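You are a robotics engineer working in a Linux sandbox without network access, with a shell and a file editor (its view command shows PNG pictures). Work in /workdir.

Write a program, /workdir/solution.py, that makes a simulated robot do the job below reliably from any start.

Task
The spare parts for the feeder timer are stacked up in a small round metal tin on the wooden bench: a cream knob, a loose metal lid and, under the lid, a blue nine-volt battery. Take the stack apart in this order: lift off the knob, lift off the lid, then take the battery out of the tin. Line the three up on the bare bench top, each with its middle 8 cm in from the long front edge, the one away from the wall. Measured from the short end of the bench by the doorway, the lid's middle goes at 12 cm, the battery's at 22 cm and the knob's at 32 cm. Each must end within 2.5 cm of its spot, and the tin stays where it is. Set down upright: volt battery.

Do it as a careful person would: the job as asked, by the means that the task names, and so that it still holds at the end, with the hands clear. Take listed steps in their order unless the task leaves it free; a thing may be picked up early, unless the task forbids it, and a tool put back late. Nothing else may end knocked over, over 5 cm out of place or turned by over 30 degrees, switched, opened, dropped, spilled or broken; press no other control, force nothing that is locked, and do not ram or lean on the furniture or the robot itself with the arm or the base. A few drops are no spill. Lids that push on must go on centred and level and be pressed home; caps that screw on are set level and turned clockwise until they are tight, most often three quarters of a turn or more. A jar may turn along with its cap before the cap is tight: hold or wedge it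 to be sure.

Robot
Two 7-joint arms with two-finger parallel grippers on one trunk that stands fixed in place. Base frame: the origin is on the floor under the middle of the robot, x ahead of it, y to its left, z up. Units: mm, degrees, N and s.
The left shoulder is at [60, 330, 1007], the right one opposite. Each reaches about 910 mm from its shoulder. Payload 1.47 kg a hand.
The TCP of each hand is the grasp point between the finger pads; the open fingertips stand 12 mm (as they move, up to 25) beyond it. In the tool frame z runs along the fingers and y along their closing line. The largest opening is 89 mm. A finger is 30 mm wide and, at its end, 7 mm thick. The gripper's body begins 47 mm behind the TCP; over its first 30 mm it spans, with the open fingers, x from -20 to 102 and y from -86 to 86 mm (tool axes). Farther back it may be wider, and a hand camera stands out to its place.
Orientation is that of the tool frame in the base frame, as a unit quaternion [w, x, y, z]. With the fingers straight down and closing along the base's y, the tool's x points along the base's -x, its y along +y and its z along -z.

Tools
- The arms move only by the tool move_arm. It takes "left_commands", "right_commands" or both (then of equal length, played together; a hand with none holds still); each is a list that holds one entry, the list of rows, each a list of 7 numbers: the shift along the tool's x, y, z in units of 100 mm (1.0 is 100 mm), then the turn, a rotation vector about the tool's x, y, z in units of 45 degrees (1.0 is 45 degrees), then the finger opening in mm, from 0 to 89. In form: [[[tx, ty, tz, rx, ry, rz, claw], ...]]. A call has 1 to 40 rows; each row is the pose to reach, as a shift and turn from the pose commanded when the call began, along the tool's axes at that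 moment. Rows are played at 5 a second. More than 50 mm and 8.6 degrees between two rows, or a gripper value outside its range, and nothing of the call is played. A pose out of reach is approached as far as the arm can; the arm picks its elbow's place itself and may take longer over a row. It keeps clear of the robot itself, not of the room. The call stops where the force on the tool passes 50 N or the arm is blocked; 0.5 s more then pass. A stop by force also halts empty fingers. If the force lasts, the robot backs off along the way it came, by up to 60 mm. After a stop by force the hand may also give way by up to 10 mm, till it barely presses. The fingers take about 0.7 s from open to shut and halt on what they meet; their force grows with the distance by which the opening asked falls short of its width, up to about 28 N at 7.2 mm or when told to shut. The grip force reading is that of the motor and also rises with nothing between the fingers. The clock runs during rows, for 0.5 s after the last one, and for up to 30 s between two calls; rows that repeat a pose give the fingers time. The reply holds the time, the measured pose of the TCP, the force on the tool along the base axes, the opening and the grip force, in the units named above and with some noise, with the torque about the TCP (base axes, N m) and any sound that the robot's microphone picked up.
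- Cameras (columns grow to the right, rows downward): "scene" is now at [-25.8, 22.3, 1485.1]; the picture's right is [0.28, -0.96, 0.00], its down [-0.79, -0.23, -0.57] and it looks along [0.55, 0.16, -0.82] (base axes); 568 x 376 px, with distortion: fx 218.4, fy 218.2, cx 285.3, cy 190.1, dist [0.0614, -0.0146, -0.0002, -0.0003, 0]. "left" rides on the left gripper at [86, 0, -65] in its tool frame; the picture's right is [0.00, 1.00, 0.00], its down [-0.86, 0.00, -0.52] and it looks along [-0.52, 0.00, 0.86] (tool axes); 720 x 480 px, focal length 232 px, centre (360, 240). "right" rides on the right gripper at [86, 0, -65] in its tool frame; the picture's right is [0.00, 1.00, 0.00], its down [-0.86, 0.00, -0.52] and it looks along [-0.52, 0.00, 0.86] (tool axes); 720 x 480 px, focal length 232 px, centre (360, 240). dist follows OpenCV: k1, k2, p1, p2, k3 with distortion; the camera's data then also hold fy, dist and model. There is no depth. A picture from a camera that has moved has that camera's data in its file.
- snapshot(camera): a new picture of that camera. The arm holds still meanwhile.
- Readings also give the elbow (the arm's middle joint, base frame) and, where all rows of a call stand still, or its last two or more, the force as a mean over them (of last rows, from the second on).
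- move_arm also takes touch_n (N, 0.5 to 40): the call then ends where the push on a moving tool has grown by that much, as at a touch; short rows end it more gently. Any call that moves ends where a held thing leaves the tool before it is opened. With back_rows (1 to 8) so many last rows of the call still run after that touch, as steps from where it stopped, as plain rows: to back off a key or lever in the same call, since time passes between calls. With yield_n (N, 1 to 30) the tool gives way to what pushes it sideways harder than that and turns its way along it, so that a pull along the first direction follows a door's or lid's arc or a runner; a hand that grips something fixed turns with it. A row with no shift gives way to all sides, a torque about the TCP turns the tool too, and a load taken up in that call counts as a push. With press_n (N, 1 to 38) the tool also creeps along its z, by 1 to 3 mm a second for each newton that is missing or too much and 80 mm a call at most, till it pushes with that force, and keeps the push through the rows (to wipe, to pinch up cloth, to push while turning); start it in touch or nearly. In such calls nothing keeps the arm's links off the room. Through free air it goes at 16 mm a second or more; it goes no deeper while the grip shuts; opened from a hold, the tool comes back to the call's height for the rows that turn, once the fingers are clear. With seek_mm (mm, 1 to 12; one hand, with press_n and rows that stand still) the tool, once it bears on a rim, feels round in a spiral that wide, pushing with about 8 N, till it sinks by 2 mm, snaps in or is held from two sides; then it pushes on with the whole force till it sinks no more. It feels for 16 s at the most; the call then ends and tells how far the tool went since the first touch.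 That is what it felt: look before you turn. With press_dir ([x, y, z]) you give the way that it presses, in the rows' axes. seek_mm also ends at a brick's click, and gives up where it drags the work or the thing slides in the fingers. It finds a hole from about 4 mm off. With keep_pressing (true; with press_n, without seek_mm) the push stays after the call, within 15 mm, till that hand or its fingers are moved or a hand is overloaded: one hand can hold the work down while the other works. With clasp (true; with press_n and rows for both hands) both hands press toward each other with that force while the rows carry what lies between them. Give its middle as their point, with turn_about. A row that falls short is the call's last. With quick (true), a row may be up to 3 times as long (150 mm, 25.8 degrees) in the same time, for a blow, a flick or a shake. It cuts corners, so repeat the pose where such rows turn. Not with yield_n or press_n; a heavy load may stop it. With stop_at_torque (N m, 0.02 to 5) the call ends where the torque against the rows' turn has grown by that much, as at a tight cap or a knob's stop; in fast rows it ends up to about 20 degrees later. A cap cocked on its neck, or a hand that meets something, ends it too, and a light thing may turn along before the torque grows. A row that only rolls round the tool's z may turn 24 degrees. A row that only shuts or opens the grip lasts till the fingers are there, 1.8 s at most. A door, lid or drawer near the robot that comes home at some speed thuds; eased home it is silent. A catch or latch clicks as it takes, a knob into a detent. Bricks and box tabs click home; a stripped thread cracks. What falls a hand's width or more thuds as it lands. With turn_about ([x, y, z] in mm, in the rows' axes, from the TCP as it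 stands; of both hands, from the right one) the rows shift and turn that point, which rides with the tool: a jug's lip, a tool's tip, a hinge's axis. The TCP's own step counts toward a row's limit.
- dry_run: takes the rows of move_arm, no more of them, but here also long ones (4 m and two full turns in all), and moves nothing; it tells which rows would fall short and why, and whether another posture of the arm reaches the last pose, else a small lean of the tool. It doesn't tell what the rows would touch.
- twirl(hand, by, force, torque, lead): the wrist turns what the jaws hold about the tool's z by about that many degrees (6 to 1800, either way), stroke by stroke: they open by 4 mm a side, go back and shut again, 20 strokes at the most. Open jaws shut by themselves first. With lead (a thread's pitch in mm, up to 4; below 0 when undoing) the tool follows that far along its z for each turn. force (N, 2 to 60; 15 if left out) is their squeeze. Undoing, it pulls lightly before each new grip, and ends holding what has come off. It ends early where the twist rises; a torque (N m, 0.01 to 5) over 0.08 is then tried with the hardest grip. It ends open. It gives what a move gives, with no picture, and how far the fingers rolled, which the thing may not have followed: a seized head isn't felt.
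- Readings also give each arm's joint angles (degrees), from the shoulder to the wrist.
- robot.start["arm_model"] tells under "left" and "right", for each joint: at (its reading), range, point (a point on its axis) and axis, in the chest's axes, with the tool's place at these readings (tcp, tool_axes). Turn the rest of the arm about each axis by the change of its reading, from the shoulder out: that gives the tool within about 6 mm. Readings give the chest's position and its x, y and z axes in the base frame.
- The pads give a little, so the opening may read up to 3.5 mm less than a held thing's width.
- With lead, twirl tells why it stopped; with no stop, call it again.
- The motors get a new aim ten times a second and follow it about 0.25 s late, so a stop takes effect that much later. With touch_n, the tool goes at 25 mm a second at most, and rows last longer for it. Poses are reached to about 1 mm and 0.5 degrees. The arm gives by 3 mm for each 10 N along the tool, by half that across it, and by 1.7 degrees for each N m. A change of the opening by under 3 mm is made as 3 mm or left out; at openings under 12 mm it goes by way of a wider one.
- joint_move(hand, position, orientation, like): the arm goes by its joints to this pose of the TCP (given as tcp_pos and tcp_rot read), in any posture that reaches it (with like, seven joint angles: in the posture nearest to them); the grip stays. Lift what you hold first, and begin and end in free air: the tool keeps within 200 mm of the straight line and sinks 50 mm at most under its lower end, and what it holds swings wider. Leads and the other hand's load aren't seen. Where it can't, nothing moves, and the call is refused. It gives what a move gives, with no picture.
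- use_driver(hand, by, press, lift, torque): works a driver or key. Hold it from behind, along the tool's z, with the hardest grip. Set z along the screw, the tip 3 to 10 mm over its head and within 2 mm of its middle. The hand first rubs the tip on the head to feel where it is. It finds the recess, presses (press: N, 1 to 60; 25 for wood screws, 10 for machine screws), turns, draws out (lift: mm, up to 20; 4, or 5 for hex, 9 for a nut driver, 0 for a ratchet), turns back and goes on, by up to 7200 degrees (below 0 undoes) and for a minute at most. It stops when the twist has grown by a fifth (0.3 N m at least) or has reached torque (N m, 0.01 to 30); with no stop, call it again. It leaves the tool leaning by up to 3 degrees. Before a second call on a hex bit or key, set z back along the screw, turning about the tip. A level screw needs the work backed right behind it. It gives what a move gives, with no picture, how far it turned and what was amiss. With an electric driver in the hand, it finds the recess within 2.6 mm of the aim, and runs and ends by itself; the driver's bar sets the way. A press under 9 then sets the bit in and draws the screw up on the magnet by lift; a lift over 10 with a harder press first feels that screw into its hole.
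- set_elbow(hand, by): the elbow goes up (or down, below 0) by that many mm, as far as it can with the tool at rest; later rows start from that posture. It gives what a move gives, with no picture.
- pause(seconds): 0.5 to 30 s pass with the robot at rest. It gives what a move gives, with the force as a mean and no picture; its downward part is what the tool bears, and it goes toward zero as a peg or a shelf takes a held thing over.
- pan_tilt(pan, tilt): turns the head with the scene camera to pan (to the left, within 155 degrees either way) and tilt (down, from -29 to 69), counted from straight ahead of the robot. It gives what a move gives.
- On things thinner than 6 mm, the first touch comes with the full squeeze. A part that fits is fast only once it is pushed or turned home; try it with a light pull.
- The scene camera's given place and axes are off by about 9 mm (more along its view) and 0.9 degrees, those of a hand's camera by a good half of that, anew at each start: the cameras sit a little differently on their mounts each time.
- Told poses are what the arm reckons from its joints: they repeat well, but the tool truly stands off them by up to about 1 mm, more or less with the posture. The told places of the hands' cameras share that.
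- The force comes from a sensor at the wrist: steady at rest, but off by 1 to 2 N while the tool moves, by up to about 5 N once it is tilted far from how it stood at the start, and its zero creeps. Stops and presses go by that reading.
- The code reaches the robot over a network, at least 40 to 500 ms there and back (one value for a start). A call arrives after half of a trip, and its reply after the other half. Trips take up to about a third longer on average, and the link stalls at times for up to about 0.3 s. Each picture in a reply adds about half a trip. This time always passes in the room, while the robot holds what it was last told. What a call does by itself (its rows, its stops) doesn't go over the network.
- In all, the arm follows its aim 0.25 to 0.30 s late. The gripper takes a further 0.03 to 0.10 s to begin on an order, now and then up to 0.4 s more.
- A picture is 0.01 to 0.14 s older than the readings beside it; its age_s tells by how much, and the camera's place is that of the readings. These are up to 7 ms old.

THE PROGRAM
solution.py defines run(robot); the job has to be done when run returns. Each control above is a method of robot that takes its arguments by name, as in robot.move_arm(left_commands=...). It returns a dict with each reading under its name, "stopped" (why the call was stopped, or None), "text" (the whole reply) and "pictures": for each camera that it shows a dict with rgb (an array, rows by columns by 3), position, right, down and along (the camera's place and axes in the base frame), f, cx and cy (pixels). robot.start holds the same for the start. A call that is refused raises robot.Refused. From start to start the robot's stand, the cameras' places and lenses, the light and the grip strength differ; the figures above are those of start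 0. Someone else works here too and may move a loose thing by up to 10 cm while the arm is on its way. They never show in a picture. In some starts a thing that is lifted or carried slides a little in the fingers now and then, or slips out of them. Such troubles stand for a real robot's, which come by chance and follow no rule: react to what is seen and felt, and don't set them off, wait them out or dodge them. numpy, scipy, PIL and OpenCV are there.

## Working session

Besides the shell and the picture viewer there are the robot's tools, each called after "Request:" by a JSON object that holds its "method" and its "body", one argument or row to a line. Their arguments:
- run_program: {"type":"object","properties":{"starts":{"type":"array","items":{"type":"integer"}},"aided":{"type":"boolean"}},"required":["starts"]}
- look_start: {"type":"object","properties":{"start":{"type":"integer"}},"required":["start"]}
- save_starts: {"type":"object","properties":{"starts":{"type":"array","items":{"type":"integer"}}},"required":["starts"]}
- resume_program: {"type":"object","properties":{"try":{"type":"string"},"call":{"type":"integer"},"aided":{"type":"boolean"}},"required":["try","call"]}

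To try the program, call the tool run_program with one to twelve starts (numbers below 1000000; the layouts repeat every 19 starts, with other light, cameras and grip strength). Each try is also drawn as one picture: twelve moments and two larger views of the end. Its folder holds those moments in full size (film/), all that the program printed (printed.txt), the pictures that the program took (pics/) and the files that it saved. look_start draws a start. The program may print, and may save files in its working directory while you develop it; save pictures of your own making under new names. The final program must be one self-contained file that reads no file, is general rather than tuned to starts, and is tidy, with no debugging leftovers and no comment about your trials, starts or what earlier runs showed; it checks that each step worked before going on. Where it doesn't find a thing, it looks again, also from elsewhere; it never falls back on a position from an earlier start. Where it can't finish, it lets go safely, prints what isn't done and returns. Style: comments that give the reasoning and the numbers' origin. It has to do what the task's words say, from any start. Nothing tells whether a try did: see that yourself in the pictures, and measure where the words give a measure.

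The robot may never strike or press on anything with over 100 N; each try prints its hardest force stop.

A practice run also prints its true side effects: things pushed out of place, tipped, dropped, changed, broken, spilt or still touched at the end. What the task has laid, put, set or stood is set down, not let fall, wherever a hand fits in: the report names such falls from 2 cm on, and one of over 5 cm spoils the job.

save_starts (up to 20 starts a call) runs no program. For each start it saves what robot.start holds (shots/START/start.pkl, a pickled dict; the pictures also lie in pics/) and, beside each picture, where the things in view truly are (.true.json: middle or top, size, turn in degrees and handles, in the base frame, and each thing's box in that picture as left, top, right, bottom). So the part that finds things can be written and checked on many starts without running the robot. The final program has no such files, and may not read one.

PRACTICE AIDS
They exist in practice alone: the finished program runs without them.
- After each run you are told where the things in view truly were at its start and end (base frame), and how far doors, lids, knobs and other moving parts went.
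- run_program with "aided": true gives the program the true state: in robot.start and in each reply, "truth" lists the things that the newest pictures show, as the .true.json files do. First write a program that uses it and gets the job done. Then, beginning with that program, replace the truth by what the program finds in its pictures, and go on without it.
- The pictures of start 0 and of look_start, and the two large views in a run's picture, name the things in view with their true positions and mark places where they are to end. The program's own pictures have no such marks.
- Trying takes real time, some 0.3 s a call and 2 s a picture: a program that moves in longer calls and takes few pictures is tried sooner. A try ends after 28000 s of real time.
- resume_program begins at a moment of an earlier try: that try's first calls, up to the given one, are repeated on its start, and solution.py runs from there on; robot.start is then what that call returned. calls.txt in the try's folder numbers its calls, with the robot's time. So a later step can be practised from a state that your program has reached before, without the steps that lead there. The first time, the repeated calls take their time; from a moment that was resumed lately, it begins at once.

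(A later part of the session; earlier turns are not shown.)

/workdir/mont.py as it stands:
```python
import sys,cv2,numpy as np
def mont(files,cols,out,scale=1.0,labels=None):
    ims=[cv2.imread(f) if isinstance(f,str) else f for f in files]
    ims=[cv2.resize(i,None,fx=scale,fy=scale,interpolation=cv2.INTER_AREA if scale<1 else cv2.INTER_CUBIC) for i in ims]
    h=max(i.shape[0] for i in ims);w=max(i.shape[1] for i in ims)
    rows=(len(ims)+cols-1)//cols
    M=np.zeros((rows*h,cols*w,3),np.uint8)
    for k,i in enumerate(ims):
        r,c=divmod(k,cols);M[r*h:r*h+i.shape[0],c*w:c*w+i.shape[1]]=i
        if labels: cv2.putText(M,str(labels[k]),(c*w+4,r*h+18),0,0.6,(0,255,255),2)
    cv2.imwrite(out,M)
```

View /workdir/v/scene.png

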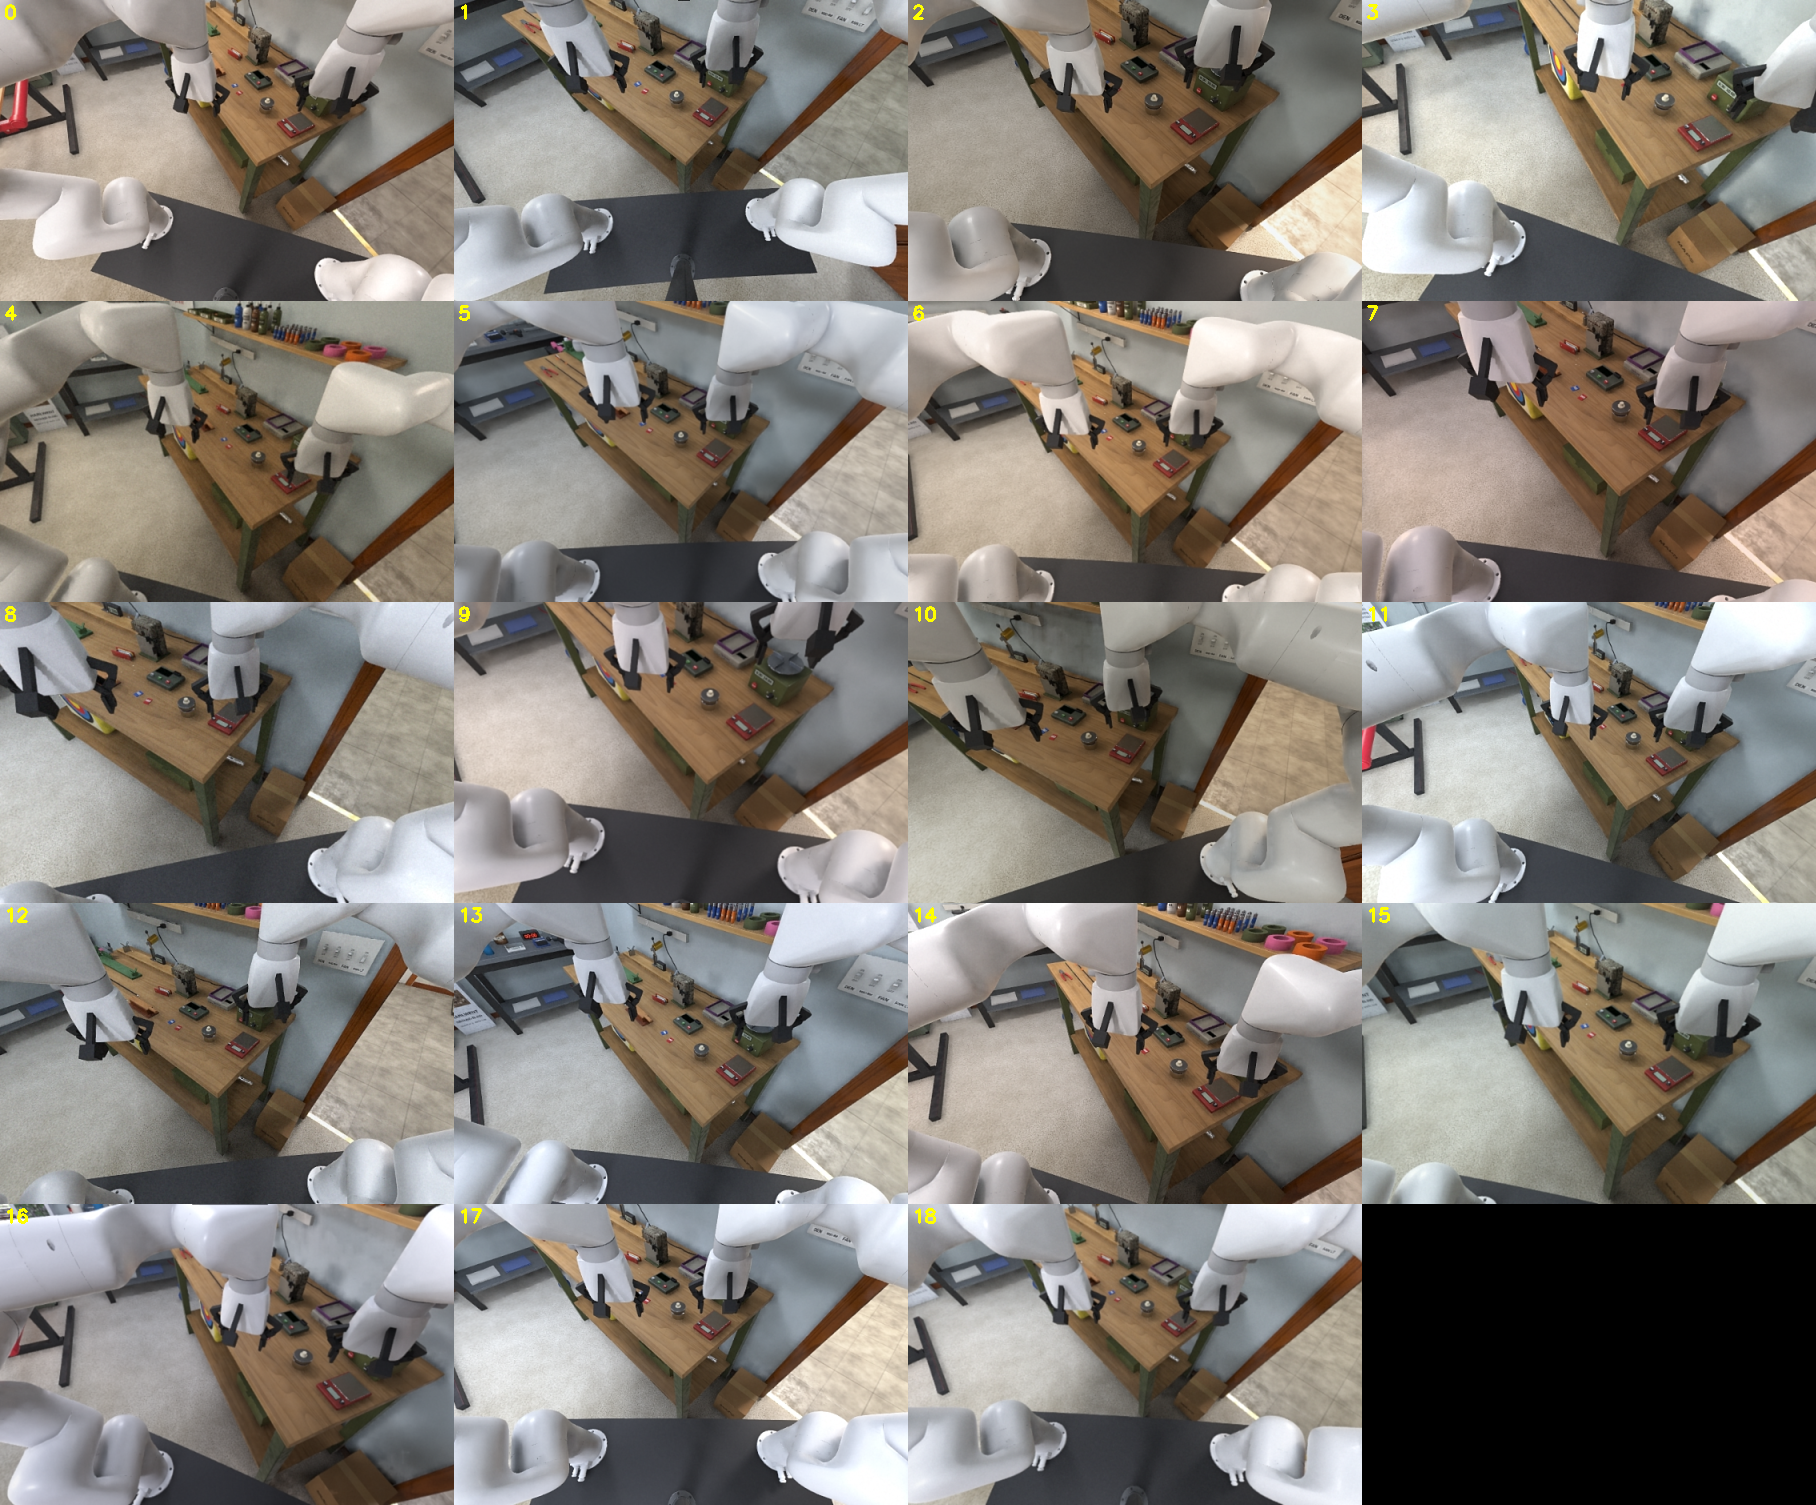

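View /workdir/v/right.png

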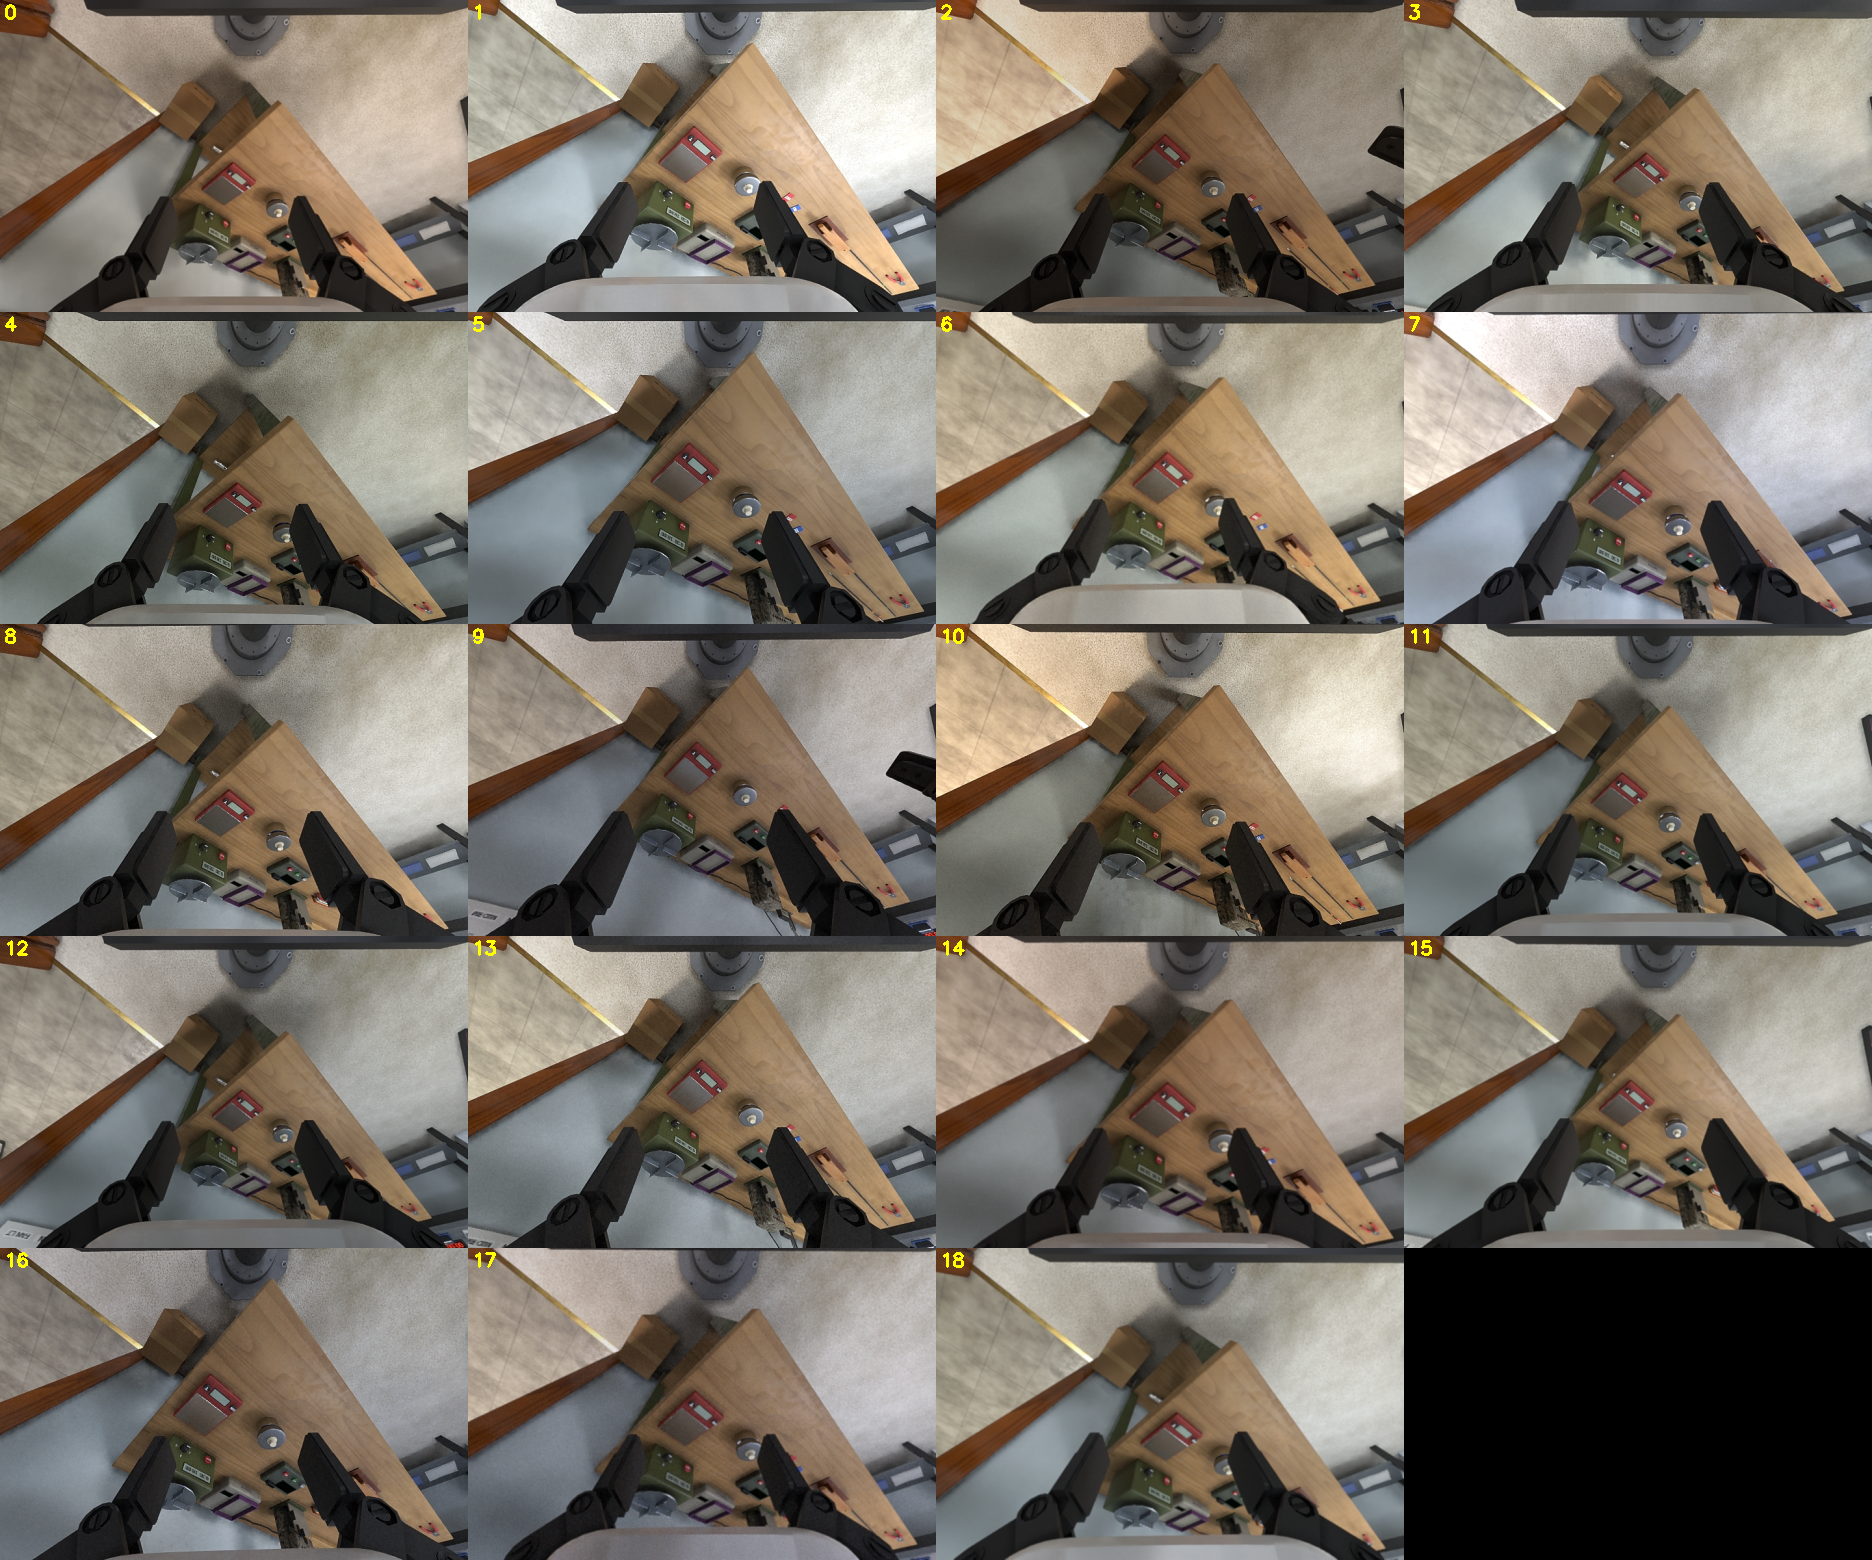

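```bash
cd /workdir; python3 - <<'E'
import pickle,numpy as np
from scipy.spatial.transform import Rotation as Ro
for s in range(19):
    st=pickle.load(open(f'shots/{s}/start.pkl','rb'))
    out=[]
    for h in('left','right'):
        p=st['pictures'][h]; R=Ro.from_quat(st[h+'_tcp_rot'],scalar_first=True).as_matrix()
        out.append((R.T@(p['position']-st[h+'_tcp_pos'])).round(1).tolist()+(R.T@p['along']).round(3).tolist()+[p['f'],p['cx'],p['cy'],p['rgb'].shape[:2],'dist' in p])
    p=st['pictures']['scene']
    print(s,*out,p['f'],p['rgb'].shape, st['left_tcp_rot'])
E
cat > solution.py <<'E'
import numpy as np, pickle
from scipy.spatial.transform import Rotation as Ro

def down(yaw, pitch=0):
    return (Ro.from_euler('z',yaw,degrees=True)*Ro.from_euler('y',180,degrees=True)*Ro.from_euler('y',pitch,degrees=True))

class Arm:
    def __init__(s,robot,hand):
        s.r=robot;s.h=hand;s.last=robot.start;s.grip=89
    @property
    def p(s): return np.array(s.last[s.h+'_tcp_pos'],float)
    @property
    def R(s): return Ro.from_quat(s.last[s.h+'_tcp_rot'],scalar_first=True)
    def go(s,p=None,R=None,grip=None,step=40,hold=0,**kw):
        p=s.p if p is None else np.array(p,float); R=s.R if R is None else R
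        if grip is not None: s.grip=grip
        d=s.R.inv().apply(p-s.p); w=(s.R.inv()*R).as_rotvec(degrees=True)
        n=int(max(1,np.ceil(np.linalg.norm(d)/step),np.ceil(np.linalg.norm(w)/8)))
        rows=[[*(d*k/n/100),*(w*k/n/45),s.grip] for k in list(range(1,n+1))+[n]*hold]
        s.last=s.r.move_arm(**{s.h+'_commands':[[list(map(float,r)) for r in rows]]},**kw)
        l=s.last
        print('go',p.round(1),'->',s.p,'ang',round(np.degrees((s.R.inv()*R).magnitude()),2),'w',l[s.h+'_width'],l[s.h+'_grasp_force'],'F',l[s.h+'_wrist_force'],l['stopped'],'t',l['t'],list(l.get('pictures',{})),l[s.h+'_joint angles'])
        return l

def run(robot):
    T={t['name']:t for t in robot.start['truth']}
    print(robot.start['truth'])
    k=np.array(T['cream guitar knob']['centre'])
    L=Arm(robot,'left')
    log=[]
    def snap(tag):
        r=robot.snapshot(camera='left'); log.append((tag,r)); 
    L.go(k+[-60,30,200],down(0)); print(L.last['text'])
    snap('a'); print(log[-1][1]['text'], log[-1][1].keys())
    for yaw in (0,-45,-90,45):
        L.go(k+[0,0,100],down(yaw)); snap(f'y{yaw}')
    L.go(k+[0,0,50],down(0)); snap('close')
    L.go(k+[0,0,100],down(0))
    g=np.array([k[0]-130,k[1]+40,0])
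    L.go(g+[0,0,1040]); snap('edge')
    L.go(g+[0,0,930])
    for w in (89,78,66,50,36,22,17,0):
        L.go(g+[0,0,915],down(0),grip=w,hold=4)
        snap(f'w{w}')
        L.go(g+[0,0,885],down(0),step=2,touch_n=3)
        r=robot.pause(seconds=0.5);print('TOUCH',w,r['left_tcp_pos'],r['left_wrist_force'],r['left_width'])
        L.last=r
        L.go(g+[0,0,915],down(0))
    L.go(g+[0,0,1100],grip=89)
    pickle.dump(log,open('log.pkl','wb'))
E
```

```text
0 [87.0, -1.0, -65.3, -0.515, -0.001, 0.857, 232.0, 360.0, 240.0, (480, 720), False] [86.7, -1.6, -65.4, -0.515, -0.0, 0.857, 232.0, 360.0, 240.0, (480, 720), False] 218.4 (376, 568, 3) [0.0, 0.001, 1.0, 0.0]
1 [87.1, -0.8, -65.5, -0.518, 0.002, 0.855, 232.0, 360.0, 240.0, (480, 720), False] [86.7, -1.7, -65.1, -0.518, 0.002, 0.856, 232.0, 360.0, 240.0, (480, 720), False] 207.4 (376, 568, 3) [0.0, 0.0, 1.0, 0.0]
2 [87.2, -1.1, -65.3, -0.517, -0.0, 0.856, 232.0, 360.0, 240.0, (480, 720), False] [86.8, -1.5, -65.0, -0.517, 0.001, 0.856, 232.0, 360.0, 240.0, (480, 720), False] 288.7 (376, 568, 3) [0.0, 0.0, 1.0, 0.0]
3 [87.2, -1.3, -65.4, -0.518, -0.001, 0.856, 232.0, 360.0, 240.0, (480, 720), False] [86.8, -1.7, -65.1, -0.517, -0.001, 0.856, 232.0, 360.0, 240.0, (480, 720), False] 289.4 (376, 568, 3) [0.0, 0.0, 1.0, 0.0]
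4 [87.0, -1.1, -65.3, -0.518, -0.0, 0.856, 232.0, 360.0, 240.0, (480, 720), False] [86.5, -1.9, -65.3, -0.517, -0.0, 0.856, 232.0, 360.0, 240.0, (480, 720), False] 246.1 (376, 568, 3) [0.0, 0.0, 1.0, -0.001]
5 [86.8, -1.2, -65.5, -0.516, 0.001, 0.856, 232.0, 360.0, 240.0, (480, 720), False] [86.6, -1.4, -65.2, -0.517, 0.001, 0.856, 232.0, 360.0, 240.0, (480, 720), False] 219.9 (376, 568, 3) [0.0, 0.0, 1.0, 0.001]
6 [86.9, -1.4, -65.4, -0.516, 0.0, 0.856, 232.0, 360.0, 240.0, (480, 720), False] [86.8, -1.8, -65.0, -0.517, 0.001, 0.856, 232.0, 360.0, 240.0, (480, 720), False] 228.9 (376, 568, 3) [0.0, 0.0, 1.0, 0.0]
7 [87.2, -1.1, -65.3, -0.516, -0.0, 0.857, 232.0, 360.0, 240.0, (480, 720), False] [86.5, -1.7, -64.9, -0.517, -0.0, 0.856, 232.0, 360.0, 240.0, (480, 720), False] 287.6 (376, 568, 3) [0.0, -0.001, 1.0, 0.0]
8 [87.0, -1.3, -65.6, -0.517, -0.001, 0.856, 232.0, 360.0, 240.0, (480, 720), False] [86.6, -1.3, -65.2, -0.517, -0.001, 0.856, 232.0, 360.0, 240.0, (480, 720), False] 285.9 (376, 568, 3) [0.0, 0.001, 1.0, 0.002]
9 [87.3, -1.3, -65.4, -0.517, 0.0, 0.856, 232.0, 360.0, 240.0, (480, 720), False] [86.6, -1.4, -65.1, -0.517, 0.0, 0.856, 232.0, 360.0, 240.0, (480, 720), False] 271.5 (376, 568, 3) [0.0, 0.0, 1.0, 0.0]
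10 [87.1, -1.1, -65.5, -0.518, 0.001, 0.855, 232.0, 360.0, 240.0, (480, 720), False] [86.6, -1.5, -65.1, -0.518, 0.001, 0.856, 232.0, 360.0, 240.0, (480, 720), False] 240.1 (376, 568, 3) [0.0, 0.0, 1.0, -0.001]
11 [87.2, -1.1, -65.7, -0.518, -0.0, 0.856, 232.0, 360.0, 240.0, (480, 720), False] [86.4, -1.6, -64.9, -0.518, 0.001, 0.855, 232.0, 360.0, 240.0, (480, 720), False] 238.1 (376, 568, 3) [0.0, 0.0, 1.0, 0.001]
12 [87.2, -1.2, -65.2, -0.517, -0.002, 0.856, 232.0, 360.0, 240.0, (480, 720), False] [86.7, -1.7, -65.1, -0.518, -0.002, 0.855, 232.0, 360.0, 240.0, (480, 720), False] 237.5 (376, 568, 3) [0.0, 0.001, 1.0, 0.001]
13 [87.0, -1.2, -65.4, -0.517, 0.0, 0.856, 232.0, 360.0, 240.0, (480, 720), False] [86.6, -1.7, -65.1, -0.517, -0.0, 0.856, 232.0, 360.0, 240.0, (480, 720), False] 226.7 (376, 568, 3) [0.0, 0.0, 1.0, 0.0]
14 [87.4, -0.8, -65.4, -0.518, -0.001, 0.856, 232.0, 360.0, 240.0, (480, 720), False] [86.5, -1.6, -65.2, -0.518, 0.0, 0.856, 232.0, 360.0, 240.0, (480, 720), False] 269.8 (376, 568, 3) [0.0, -0.001, 1.0, 0.0]
15 [87.2, -1.3, -65.1, -0.515, -0.001, 0.857, 232.0, 360.0, 240.0, (480, 720), False] [86.7, -1.7, -65.2, -0.515, 0.0, 0.857, 232.0, 360.0, 240.0, (480, 720), False] 286.1 (376, 568, 3) [0.0, 0.0, 1.0, 0.0]
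16 [87.2, -1.3, -65.3, -0.517, 0.001, 0.856, 232.0, 360.0, 240.0, (480, 720), False] [86.9, -1.6, -64.8, -0.518, 0.001, 0.855, 232.0, 360.0, 240.0, (480, 720), False] 259.3 (376, 568, 3) [0.0, 0.0, 1.0, 0.0]
17 [87.2, -1.2, -65.5, -0.518, -0.001, 0.856, 232.0, 360.0, 240.0, (480, 720), False] [86.3, -1.7, -64.7, -0.518, -0.001, 0.855, 232.0, 360.0, 240.0, (480, 720), False] 226.4 (376, 568, 3) [0.0, 0.0, 1.0, 0.0]
18 [87.2, -0.9, -65.3, -0.517, -0.0, 0.856, 232.0, 360.0, 240.0, (480, 720), False] [86.4, -1.4, -65.2, -0.517, -0.0, 0.856, 232.0, 360.0, 240.0, (480, 720), False] 219.5 (376, 568, 3) [0.0, 0.0, 1.0, 0.0]
```

Request:
{"method": "run_program", "body": {
  "starts": [0],
  "aided": true
}}

```text
start 0: the program ran to its end; ended at 68 s after 57 calls; force stops 0; side effects: none; picture: runs/002_start0/film.png
truly, at the start (base frame, mm): cream guitar knob middle [658.0, 21.0, 939.0], turned 45.0 degrees; archery bench top [1146.0, 339.0, 880.0], turned 45.0 degrees; split shot tin lid middle [658.0, 21.0, 925.0], turned 45.0 degrees; split shot tin middle [658.0, 21.0, 895.0], turned 45.0 degrees; grain scale tare button middle [535.0, -120.0, 902.0], slid to -0.0 (shut 0.0, open 3.0); grain scale power button middle [587.0, -68.0, 902.0], slid to -0.0 (shut 0.0, open 3.0); grain scale middle [594.0, -127.0, 889.0], turned -135.0 degrees; feeder run time dial middle [694.0, -192.0, 915.0], turned to 0.0 degrees (shut 0.0, open 180.0); feeder spinner plate middle [771.0, -219.0, 997.0], turned to 0.0 degrees (shut 0.0, open 360.0)
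truly, at the end (base frame, mm): cream guitar knob middle [658.0, 21.0, 939.0], turned 45.0 degrees; archery bench top [1146.0, 339.0, 880.0], turned 45.0 degrees; split shot tin lid middle [658.0, 21.0, 925.0], turned 45.0 degrees; split shot tin middle [658.0, 21.0, 895.0], turned 45.0 degrees; grain scale power button middle [587.0, -68.0, 902.0], slid to -0.0 (shut 0.0, open 3.0); grain scale tare button middle [535.0, -120.0, 902.0], slid to -0.0 (shut 0.0, open 3.0); grain scale middle [594.0, -127.0, 889.0], turned -135.0 degrees; red memory card middle [749.0, 175.0, 881.0], turned -125.0 degrees; card viewer erase button middle [824.0, 88.0, 908.0], slid to -0.0 (shut 0.0, open 3.0); game feeder timer test button middle [749.0, -141.0, 910.0], slid to -0.0 (shut 0.0, open 3.0); feeder run time dial middle [694.0, -192.0, 915.0], turned to 0.0 degrees (shut 0.0, open 180.0); blue memory card middle [801.0, 213.0, 881.0], turned -145.0 degrees; feeder spinner plate middle [771.0, -219.0, 997.0], turned to 0.0 degrees (shut 0.0, open 360.0); game feeder timer middle [771.0, -219.0, 930.0], turned -135.0 degrees; card viewer middle [877.0, 99.0, 898.0], turned -135.0 degrees
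truly, parts that move: grain scale tare button slides from 0 (shut) to 3 (open) mm: -0 at the start, -0 to -0 on the way, -0 at the end; grain scale power button slides from 0 (shut) to 3 (open) mm: -0 at the start, -0 to -0 on the way, -0 at the end; feeder run time dial turns from 0 (shut) to 180 (open) degrees: 0 at the start, 0 to 0 on the way, 0 at the end; feeder spinner plate turns from 0 (shut) to 360 (open) degrees: 0 at the start, 0 to 0 on the way, 0 at the end; card viewer erase button slides from 0 (shut) to 3 (open) mm: -0 at the start, -0 to -0 on the way, -0 at the end; game feeder timer test button slides from 0 (shut) to 3 (open) mm: -0 at the start, -0 to -0 on the way, -0 at the end; card viewer next button slides from 0 (shut) to 3 (open) mm: -0 at the start, -0 to -0 on the way, -0 at the end; card viewer power button slides from 0 (shut) to 3 (open) mm: -0 at the start, -0 to -0 on the way, -0 at the end
2 F [0.4, 0.1, 0.7] stopped in row 8 (left hand): the force on the tool changed by as much as was asked; the commanded pose now lies on the row's line, as far along as the tool got t 46.4 [] [-28.7, 40.1, 73.1, 103.6, -41.2, 69.0, -122.6]
TOUCH 36 [528.1, 60.6, 904.4] [0.1, 0.1, 0.3] 36.0
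go [528.  61. 915.] -> [527.7  60.8 914.5] ang 0.54 w 36.0 0.0 F [0.2, 0.1, -0.1] None t 48.4 [] [-29.8, 39.2, 74.3, 103.6, -40.6, 69.2, -123.4]
go [528.  61. 915.] -> [527.7  60.8 915.6] ang 0.43 w 22.0 0.0 F [0.2, 0.3, 0.0] None t 50.0 [] [-29.0, 39.4, 73.8, 102.6, -40.3, 70.3, -123.2]
go [528.  61. 885.] -> [528.6  62.  905.1] ang 0.43 w 22.0 0.1 F [-0.2, 0.2, 0.7] stopped in row 7 (left hand): the force on the tool changed by as much as was asked; the commanded pose now lies on the row's line, as far along as the tool got t 52.3 [] [-28.8, 40.0, 72.9, 103.4, -41.0, 69.1, -123.0]
TOUCH 22 [528.0, 60.9, 905.0] [0.1, 0.2, 0.3] 22.0
go [528.  61. 915.] -> [528.   61.3 914.8] ang 0.4 w 22.0 0.1 F [0.3, 0.2, 0.2] None t 54.3 [] [-29.3, 39.0, 73.8, 103.2, -40.5, 69.7, -123.5]
go [528.  61. 915.] -> [528.1  60.6 915.4] ang 0.28 w 16.8 0.1 F [0.2, 0.0, 0.0] None t 55.9 [] [-29.2, 39.2, 73.8, 102.9, -40.1, 69.8, -123.4]
go [528.  61. 885.] -> [528.1  61.5 905.2] ang 0.28 w 16.8 0.0 F [0.3, 0.0, 0.6] stopped in row 8 (left hand): the force on the tool changed by as much as was asked; the commanded pose now lies on the row's line, as far along as the tool got t 58.2 [] [-29.0, 39.7, 72.9, 103.8, -40.9, 68.5, -123.0]
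TOUCH 17 [528.1, 61.5, 905.2] [0.2, 0.0, 0.6] 16.8
go [528.  61. 915.] -> [528.   60.8 915. ] ang 0.49 w 16.8 0.1 F [0.2, 0.0, -0.2] None t 60.2 [] [-29.3, 38.9, 73.8, 103.3, -40.4, 69.4, -123.7]
go [528.  61. 915.] -> [528.1  60.8 915. ] ang 0.34 w 0.0 22.8 F [0.3, 0.0, 0.0] None t 61.9 [] [-29.1, 39.1, 73.6, 102.9, -40.0, 69.7, -123.5]
go [528.  61. 885.] -> [528.2  60.7 904.2] ang 0.28 w 0.0 23.2 F [0.3, 0.3, 0.3] stopped in row 8 (left hand): the force on the tool changed by as much as was asked; the commanded pose now lies on the row's line, as far along as the tool got t 64.2 [] [-28.7, 39.7, 72.6, 103.7, -40.8, 68.5, -123.0]
TOUCH 0 [528.3, 60.7, 904.2] [0.1, 0.1, 0.2] 0.0
go [528.  61. 915.] -> [527.8  61.5 915.5] ang 0.5 w 0.0 22.8 F [0.3, 0.3, 0.0] None t 66.1 [] [-29.5, 38.7, 73.7, 103.5, -40.2, 69.3, -123.8]
go [ 528.   61. 1100.] -> [ 527.9   61.2 1099.4] ang 0.11 w 88.8 0.0 F [0.5, 0.1, -0.3] None t 67.8 [] [-23.5, 31.2, 77.6, 77.2, -30.8, 94.6, -130.9]
```

```bash
cd /workdir; ls -R runs/002_start0 | head -70; cut -c1-330 runs/002_start0/printed.txt | sed 's/the force on the tool changed.*got//' | head -110
```

```text
runs/002_start0:
calls.txt
film
film.png
log.pkl
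pics
printed.txt
solution.py

runs/002_start0/film:
00_0s.png
01_6s.png
02_11s.png
03_17s.png
04_23s.png
05_29s.png
06_40s.png
07_46s.png
08_52s.png
09_58s.png
10_64s.png
11_68s.png

runs/002_start0/pics:
000_left.json
000_left.png
000_right.json
000_right.png
000_scene.json
000_scene.png
002_left.json
002_left.png
004_left.json
004_left.png
007_left.json
007_left.png
009_left.json
009_left.png
011_left.json
011_left.png
014_left.json
014_left.png
017_left.json
017_left.png
021_left.json
021_left.png
027_left.json
027_left.png
033_left.json
033_left.png
039_left.json
039_left.png
045_left.json
045_left.png
051_left.json
051_left.png
057_left.json
057_left.png
063_left.json
063_left.png
[{'name': 'cream guitar knob', 'centre': [658.0, 21.0, 939.0], 'size': [22.0, 22.0, 15.0], 'yaw': 45.0, 'tilt': 0, 'foot_top_z': [932.0, 947.0]}, {'name': 'archery bench', 'top': [1146.0, 339.0, 880.0], 'size': [1560.0, 600.0], 'yaw': 45.0}, {'name': 'split shot tin lid', 'centre': [658.0, 21.0, 925.0], 'size': [66.0, 66.0, 13.0
go [ 598.   51. 1139.] -> [ 595.9   53.1 1137.3] ang 0.2 w 88.8 0.0 F [0.2, 0.1, 0.0] None t 2.5 [] [33.0, 43.7, -21.2, 25.2, 15.6, 112.5, -156.7]
t: 2.5
left_tcp_pos: [595.9, 53.1, 1137.3]
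left_tcp_rot: [-0.001, 0.001, 1.0, 0.001]
left_wrist_force: [0.2, 0.1, 0.0]
left_torque: [-0.02, 0.01, 0.02]
left_width: 88.8
left_grasp_force: 0.0
left_joint angles: [33.0, 43.7, -21.2, 25.2, 15.6, 112.5, -156.7]
left_elbow: [269.9, 215.9, 1184.9]
left hand out of reach, approached as far as the arm can: row 8 (row 8: the arm is stretched; short by 3.0 mm and 0.0 degrees)
right_tcp_pos: [376.5, -110.2, 1168.2]
right_tcp_rot: [0.0, 0.001, 1.0, 0.0]
right_wrist_force: [0.1, 0.2, 0.1]
right_torque: [-0.03, 0.01, -0.01]
right_width: 88.8
right_grasp_force: 0.0
right_joint angles: [55.6, -15.6, -16.6, 98.9, -4.4, 96.0, -140.8]
right_elbow: [54.9, -363.3, 1303.0]
left joints allow a turn about the tool's z of: [20.0, -330.0]
chest position: [0.2, -0.0, 1006.9]
chest axes: [[1.0, -0.0001, -0.0001], [0.0001, 1.0, 0.0], [0.0001, 0.0, 1.0]]
head pan, tilt: [16.4, 55.0]
taken dict_keys(['stopped', 'text', 'taken', 'truth', 'pictures'])
go [ 658.   21. 1039.] -> [ 630.3   35.2 1079.9] ang 0.49 w 88.8 0.0 F [0.0, 0.1, 0.1] None t 4.3 [] [30.0, 54.0, -17.3, 16.6, 14.8, 109.5, -155.3]
go [ 658.   21. 1039.] -> [ 639.9   30.2 1062.3] ang 26.36 w 88.8 0.0 F [0.0, 0.4, 0.1] None t 5.8 [] [30.1, 51.7, -12.2, 24.1, 10.0, 104.1, -173.5]
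go [ 658.   21. 1039.] -> [ 641.9   29.5 1055.6] ang 55.56 w 88.8 0.0 F [0.1, 0.1, -0.2] None t 7.6 [] [15.3, 58.5, 66.6, 23.1, -56.4, 109.7, -176.5]
go [ 658.   21. 1039.] -> [ 647.    26.3 1048.8] ang 47.65 w 88.8 0.0 F [0.0, 0.1, 0.0] None t 9.7 [] [17.2, 58.4, 58.6, 21.8, -50.7, 107.9, -146.0]
go [658.  21. 989.] -> [657.   21.1 989.3] ang 0.5 w 88.8 0.1 F [-0.1, 0.1, -0.2] None t 11.1 [] [6.8, 57.9, 60.9, 41.3, -48.6, 97.2, -138.0]
go [ 658.   21. 1039.] -> [ 657.6   20.5 1013.6] ang 0.32 w 88.8 0.0 F [0.1, 0.0, 0.2] None t 12.3 [] [17.8, 61.4, 55.2, 21.6, -48.1, 104.9, -143.8]
go [ 528.   61. 1040.] -> [ 527.6   62.1 1039.9] ang 0.36 w 88.8 0.1 F [0.1, 0.1, -0.1] None t 14.0 [] [-30.0, 35.1, 82.3, 88.6, -35.0, 86.5, -126.8]
go [528.  61. 930.] -> [527.8  61.  930.4] ang 0.34 w 88.8 0.1 F [0.3, 0.3, 0.0] None t 15.5 [] [-30.4, 39.7, 76.4, 101.7, -40.6, 72.3, -123.0]
go [528.  61. 915.] -> [527.8  60.6 914.7] ang 0.26 w 88.8 0.1 F [0.2, 0.0, -0.2] None t 17.3 [] [-29.9, 40.5, 75.1, 103.0, -41.7, 70.4, -122.4]
go [528.  61. 885.] -> [528.5  61.8 892.3] ang 0.26 w 88.8 0.1 F [-0.1, 0.0, 0.2] stopped in row 14 (left hand):  t 20.8 [] [-29.0, 41.8, 73.0, 104.5, -43.4, 67.9, -122.0]
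TOUCH 89 [528.5, 61.8, 892.3] [-0.1, 0.0, 0.0] 88.8
go [528.  61. 915.] -> [527.7  60.4 914.7] ang 0.28 w 88.8 0.1 F [-0.1, -0.3, 0.2] None t 22.8 [] [-29.4, 40.1, 74.6, 102.9, -41.5, 70.4, -122.5]
go [528.  61. 915.] -> [528.9  60.8 915.3] ang 0.34 w 78.0 0.0 F [0.2, -0.1, 0.0] None t 24.5 [] [-29.4, 40.1, 74.6, 102.7, -41.5, 70.6, -122.6]
go [528.  61. 885.] -> [528.   61.2 896.2] ang 0.5 w 78.0 0.4 F [0.2, -0.1, 0.6] stopped in row 12 (left hand):  t 27.6 [] [-28.7, 41.4, 73.0, 103.9, -42.6, 68.7, -122.5]
TOUCH 78 [528.0, 61.3, 896.2] [0.1, 0.0, 0.4] 78.0
go [528.  61. 915.] -> [528.   62.  914.7] ang 0.47 w 78.0 0.0 F [0.2, 0.0, 0.1] None t 29.7 [] [-30.2, 39.7, 74.8, 103.6, -41.2, 69.6, -122.7]
go [528.  61. 915.] -> [527.8  60.3 914.8] ang 0.47 w 66.0 0.1 F [0.0, 0.3, -0.3] None t 31.4 [] [-29.3, 39.9, 74.4, 102.9, -41.3, 70.3, -123.0]
go [528.  61. 885.] -> [527.4  59.8 899.6] ang 0.43 w 66.0 0.3 F [0.3, -0.2, 0.7] stopped in row 10 (left hand):  t 34.2 [] [-28.5, 40.9, 72.9, 103.7, -42.0, 68.8, -122.2]
TOUCH 66 [527.5, 59.8, 899.6] [0.2, -0.1, 0.5] 66.0
go [528.  61. 915.] -> [527.8  61.4 914.7] ang 0.54 w 66.0 0.1 F [0.2, 0.1, -0.3] None t 36.2 [] [-30.1, 39.6, 74.7, 103.6, -41.0, 69.5, -123.3]
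go [528.  61. 915.] -> [528.3  60.9 915.1] ang 0.43 w 50.1 0.0 F [0.2, 0.1, -0.1] None t 37.8 [] [-29.2, 39.8, 74.1, 102.5, -40.7, 70.5, -123.1]
go [528.  61. 885.] -> [528.   61.  902.9] ang 0.43 w 50.1 0.0 F [0.2, -0.1, 0.3] stopped in row 9 (left hand):  t 40.4 [] [-28.7, 40.5, 73.0, 103.5, -41.6, 69.1, -122.5]
TOUCH 50 [528.0, 61.1, 902.9] [0.2, -0.1, 0.1] 50.1
go [528.  61. 915.] -> [528.1  61.5 914.6] ang 0.54 w 50.1 0.0 F [0.2, 0.1, -0.4] None t 42.3 [] [-29.9, 39.4, 74.4, 103.6, -40.9, 69.3, -123.4]
go [528.  61. 915.] -> [527.9  60.6 915.1] ang 0.4 w 36.0 0.0 F [0.2, 0.0, 0.0] None t 44.0 [] [-29.2, 39.3, 74.0, 103.0, -40.8, 69.9, -122.9]
go [528.  61. 885.] -> [527.1  60.3 904.4] ang 0.34 w 36.0 0.2 F [0.4, 0.1, 0.7] stopped in row 8 (left hand):  t 46.4 [] [-28.7, 40.1, 73.1, 103.6, -41.2, 69.0, -122.6]
TOUCH 36 [528.1, 60.6, 904.4] [0.1, 0.1, 0.3] 36.0
go [528.  61. 915.] -> [527.7  60.8 914.5] ang 0.54 w 36.0 0.0 F [0.2, 0.1, -0.1] None t 48.4 [] [-29.8, 39.2, 74.3, 103.6, -40.6, 69.2, -123.4]
go [528.  61. 915.] -> [527.7  60.8 915.6] ang 0.43 w 22.0 0.0 F [0.2, 0.3, 0.0] None t 50.0 [] [-29.0, 39.4, 73.8, 102.6, -40.3, 70.3, -123.2]
go [528.  61. 885.] -> [528.6  62.  905.1] ang 0.43 w 22.0 0.1 F [-0.2, 0.2, 0.7] stopped in row 7 (left hand):  t 52.3 [] [-28.8, 40.0, 72.9, 103.4, -41.0, 69.1, -123.0]
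TOUCH 22 [528.0, 60.9, 905.0] [0.1, 0.2, 0.3] 22.0
go [528.  61. 915.] -> [528.   61.3 914.8] ang 0.4 w 22.0 0.1 F [0.3, 0.2, 0.2] None t 54.3 [] [-29.3, 39.0, 73.8, 103.2, -40.5, 69.7, -123.5]
go [528.  61. 915.] -> [528.1  60.6 915.4] ang 0.28 w 16.8 0.1 F [0.2, 0.0, 0.0] None t 55.9 [] [-29.2, 39.2, 73.8, 102.9, -40.1, 69.8, -123.4]
go [528.  61. 885.] -> [528.1  61.5 905.2] ang 0.28 w 16.8 0.0 F [0.3, 0.0, 0.6] stopped in row 8 (left hand):  t 58.2 [] [-29.0, 39.7, 72.9, 103.8, -40.9, 68.5, -123.0]
TOUCH 17 [528.1, 61.5, 905.2] [0.2, 0.0, 0.6] 16.8
go [528.  61. 915.] -> [528.   60.8 915. ] ang 0.49 w 16.8 0.1 F [0.2, 0.0, -0.2] None t 60.2 [] [-29.3, 38.9, 73.8, 103.3, -40.4, 69.4, -123.7]
go [528.  61. 915.] -> [528.1  60.8 915. ] ang 0.34 w 0.0 22.8 F [0.3, 0.0, 0.0] None t 61.9 [] [-29.1, 39.1, 73.6, 102.9, -40.0, 69.7, -123.5]
go [528.  61. 885.] -> [528.2  60.7 904.2] ang 0.28 w 0.0 23.2 F [0.3, 0.3, 0.3] stopped in row 8 (left hand):  t 64.2 [] [-28.7, 39.7, 72.6, 103.7, -40.8, 68.5, -123.0]
TOUCH 0 [528.3, 60.7, 904.2] [0.1, 0.1, 0.2] 0.0
go [528.  61. 915.] -> [527.8  61.5 915.5] ang 0.5 w 0.0 22.8 F [0.3, 0.3, 0.0] None t 66.1 [] [-29.5, 38.7, 73.7, 103.5, -40.2, 69.3, -123.8]
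go [ 528.   61. 1100.] -> [ 527.9   61.2 1099.4] ang 0.11 w 88.8 0.0 F [0.5, 0.1, -0.3] None t 67.8 [] [-23.5, 31.2, 77.6, 77.2, -30.8, 94.6, -130.9]
```

```bash
cd /workdir; python3 -c "
from mont import mont
import glob
f=sorted(glob.glob('runs/002_start0/pics/0*_left.png'))
mont([f[i] for i in (1,3,5,6,7,8)],2,'v/a.png',1.0,[f[i][-12:] for i in (1,3,5,6,7,8)])
"
```

```text
(no output)
```

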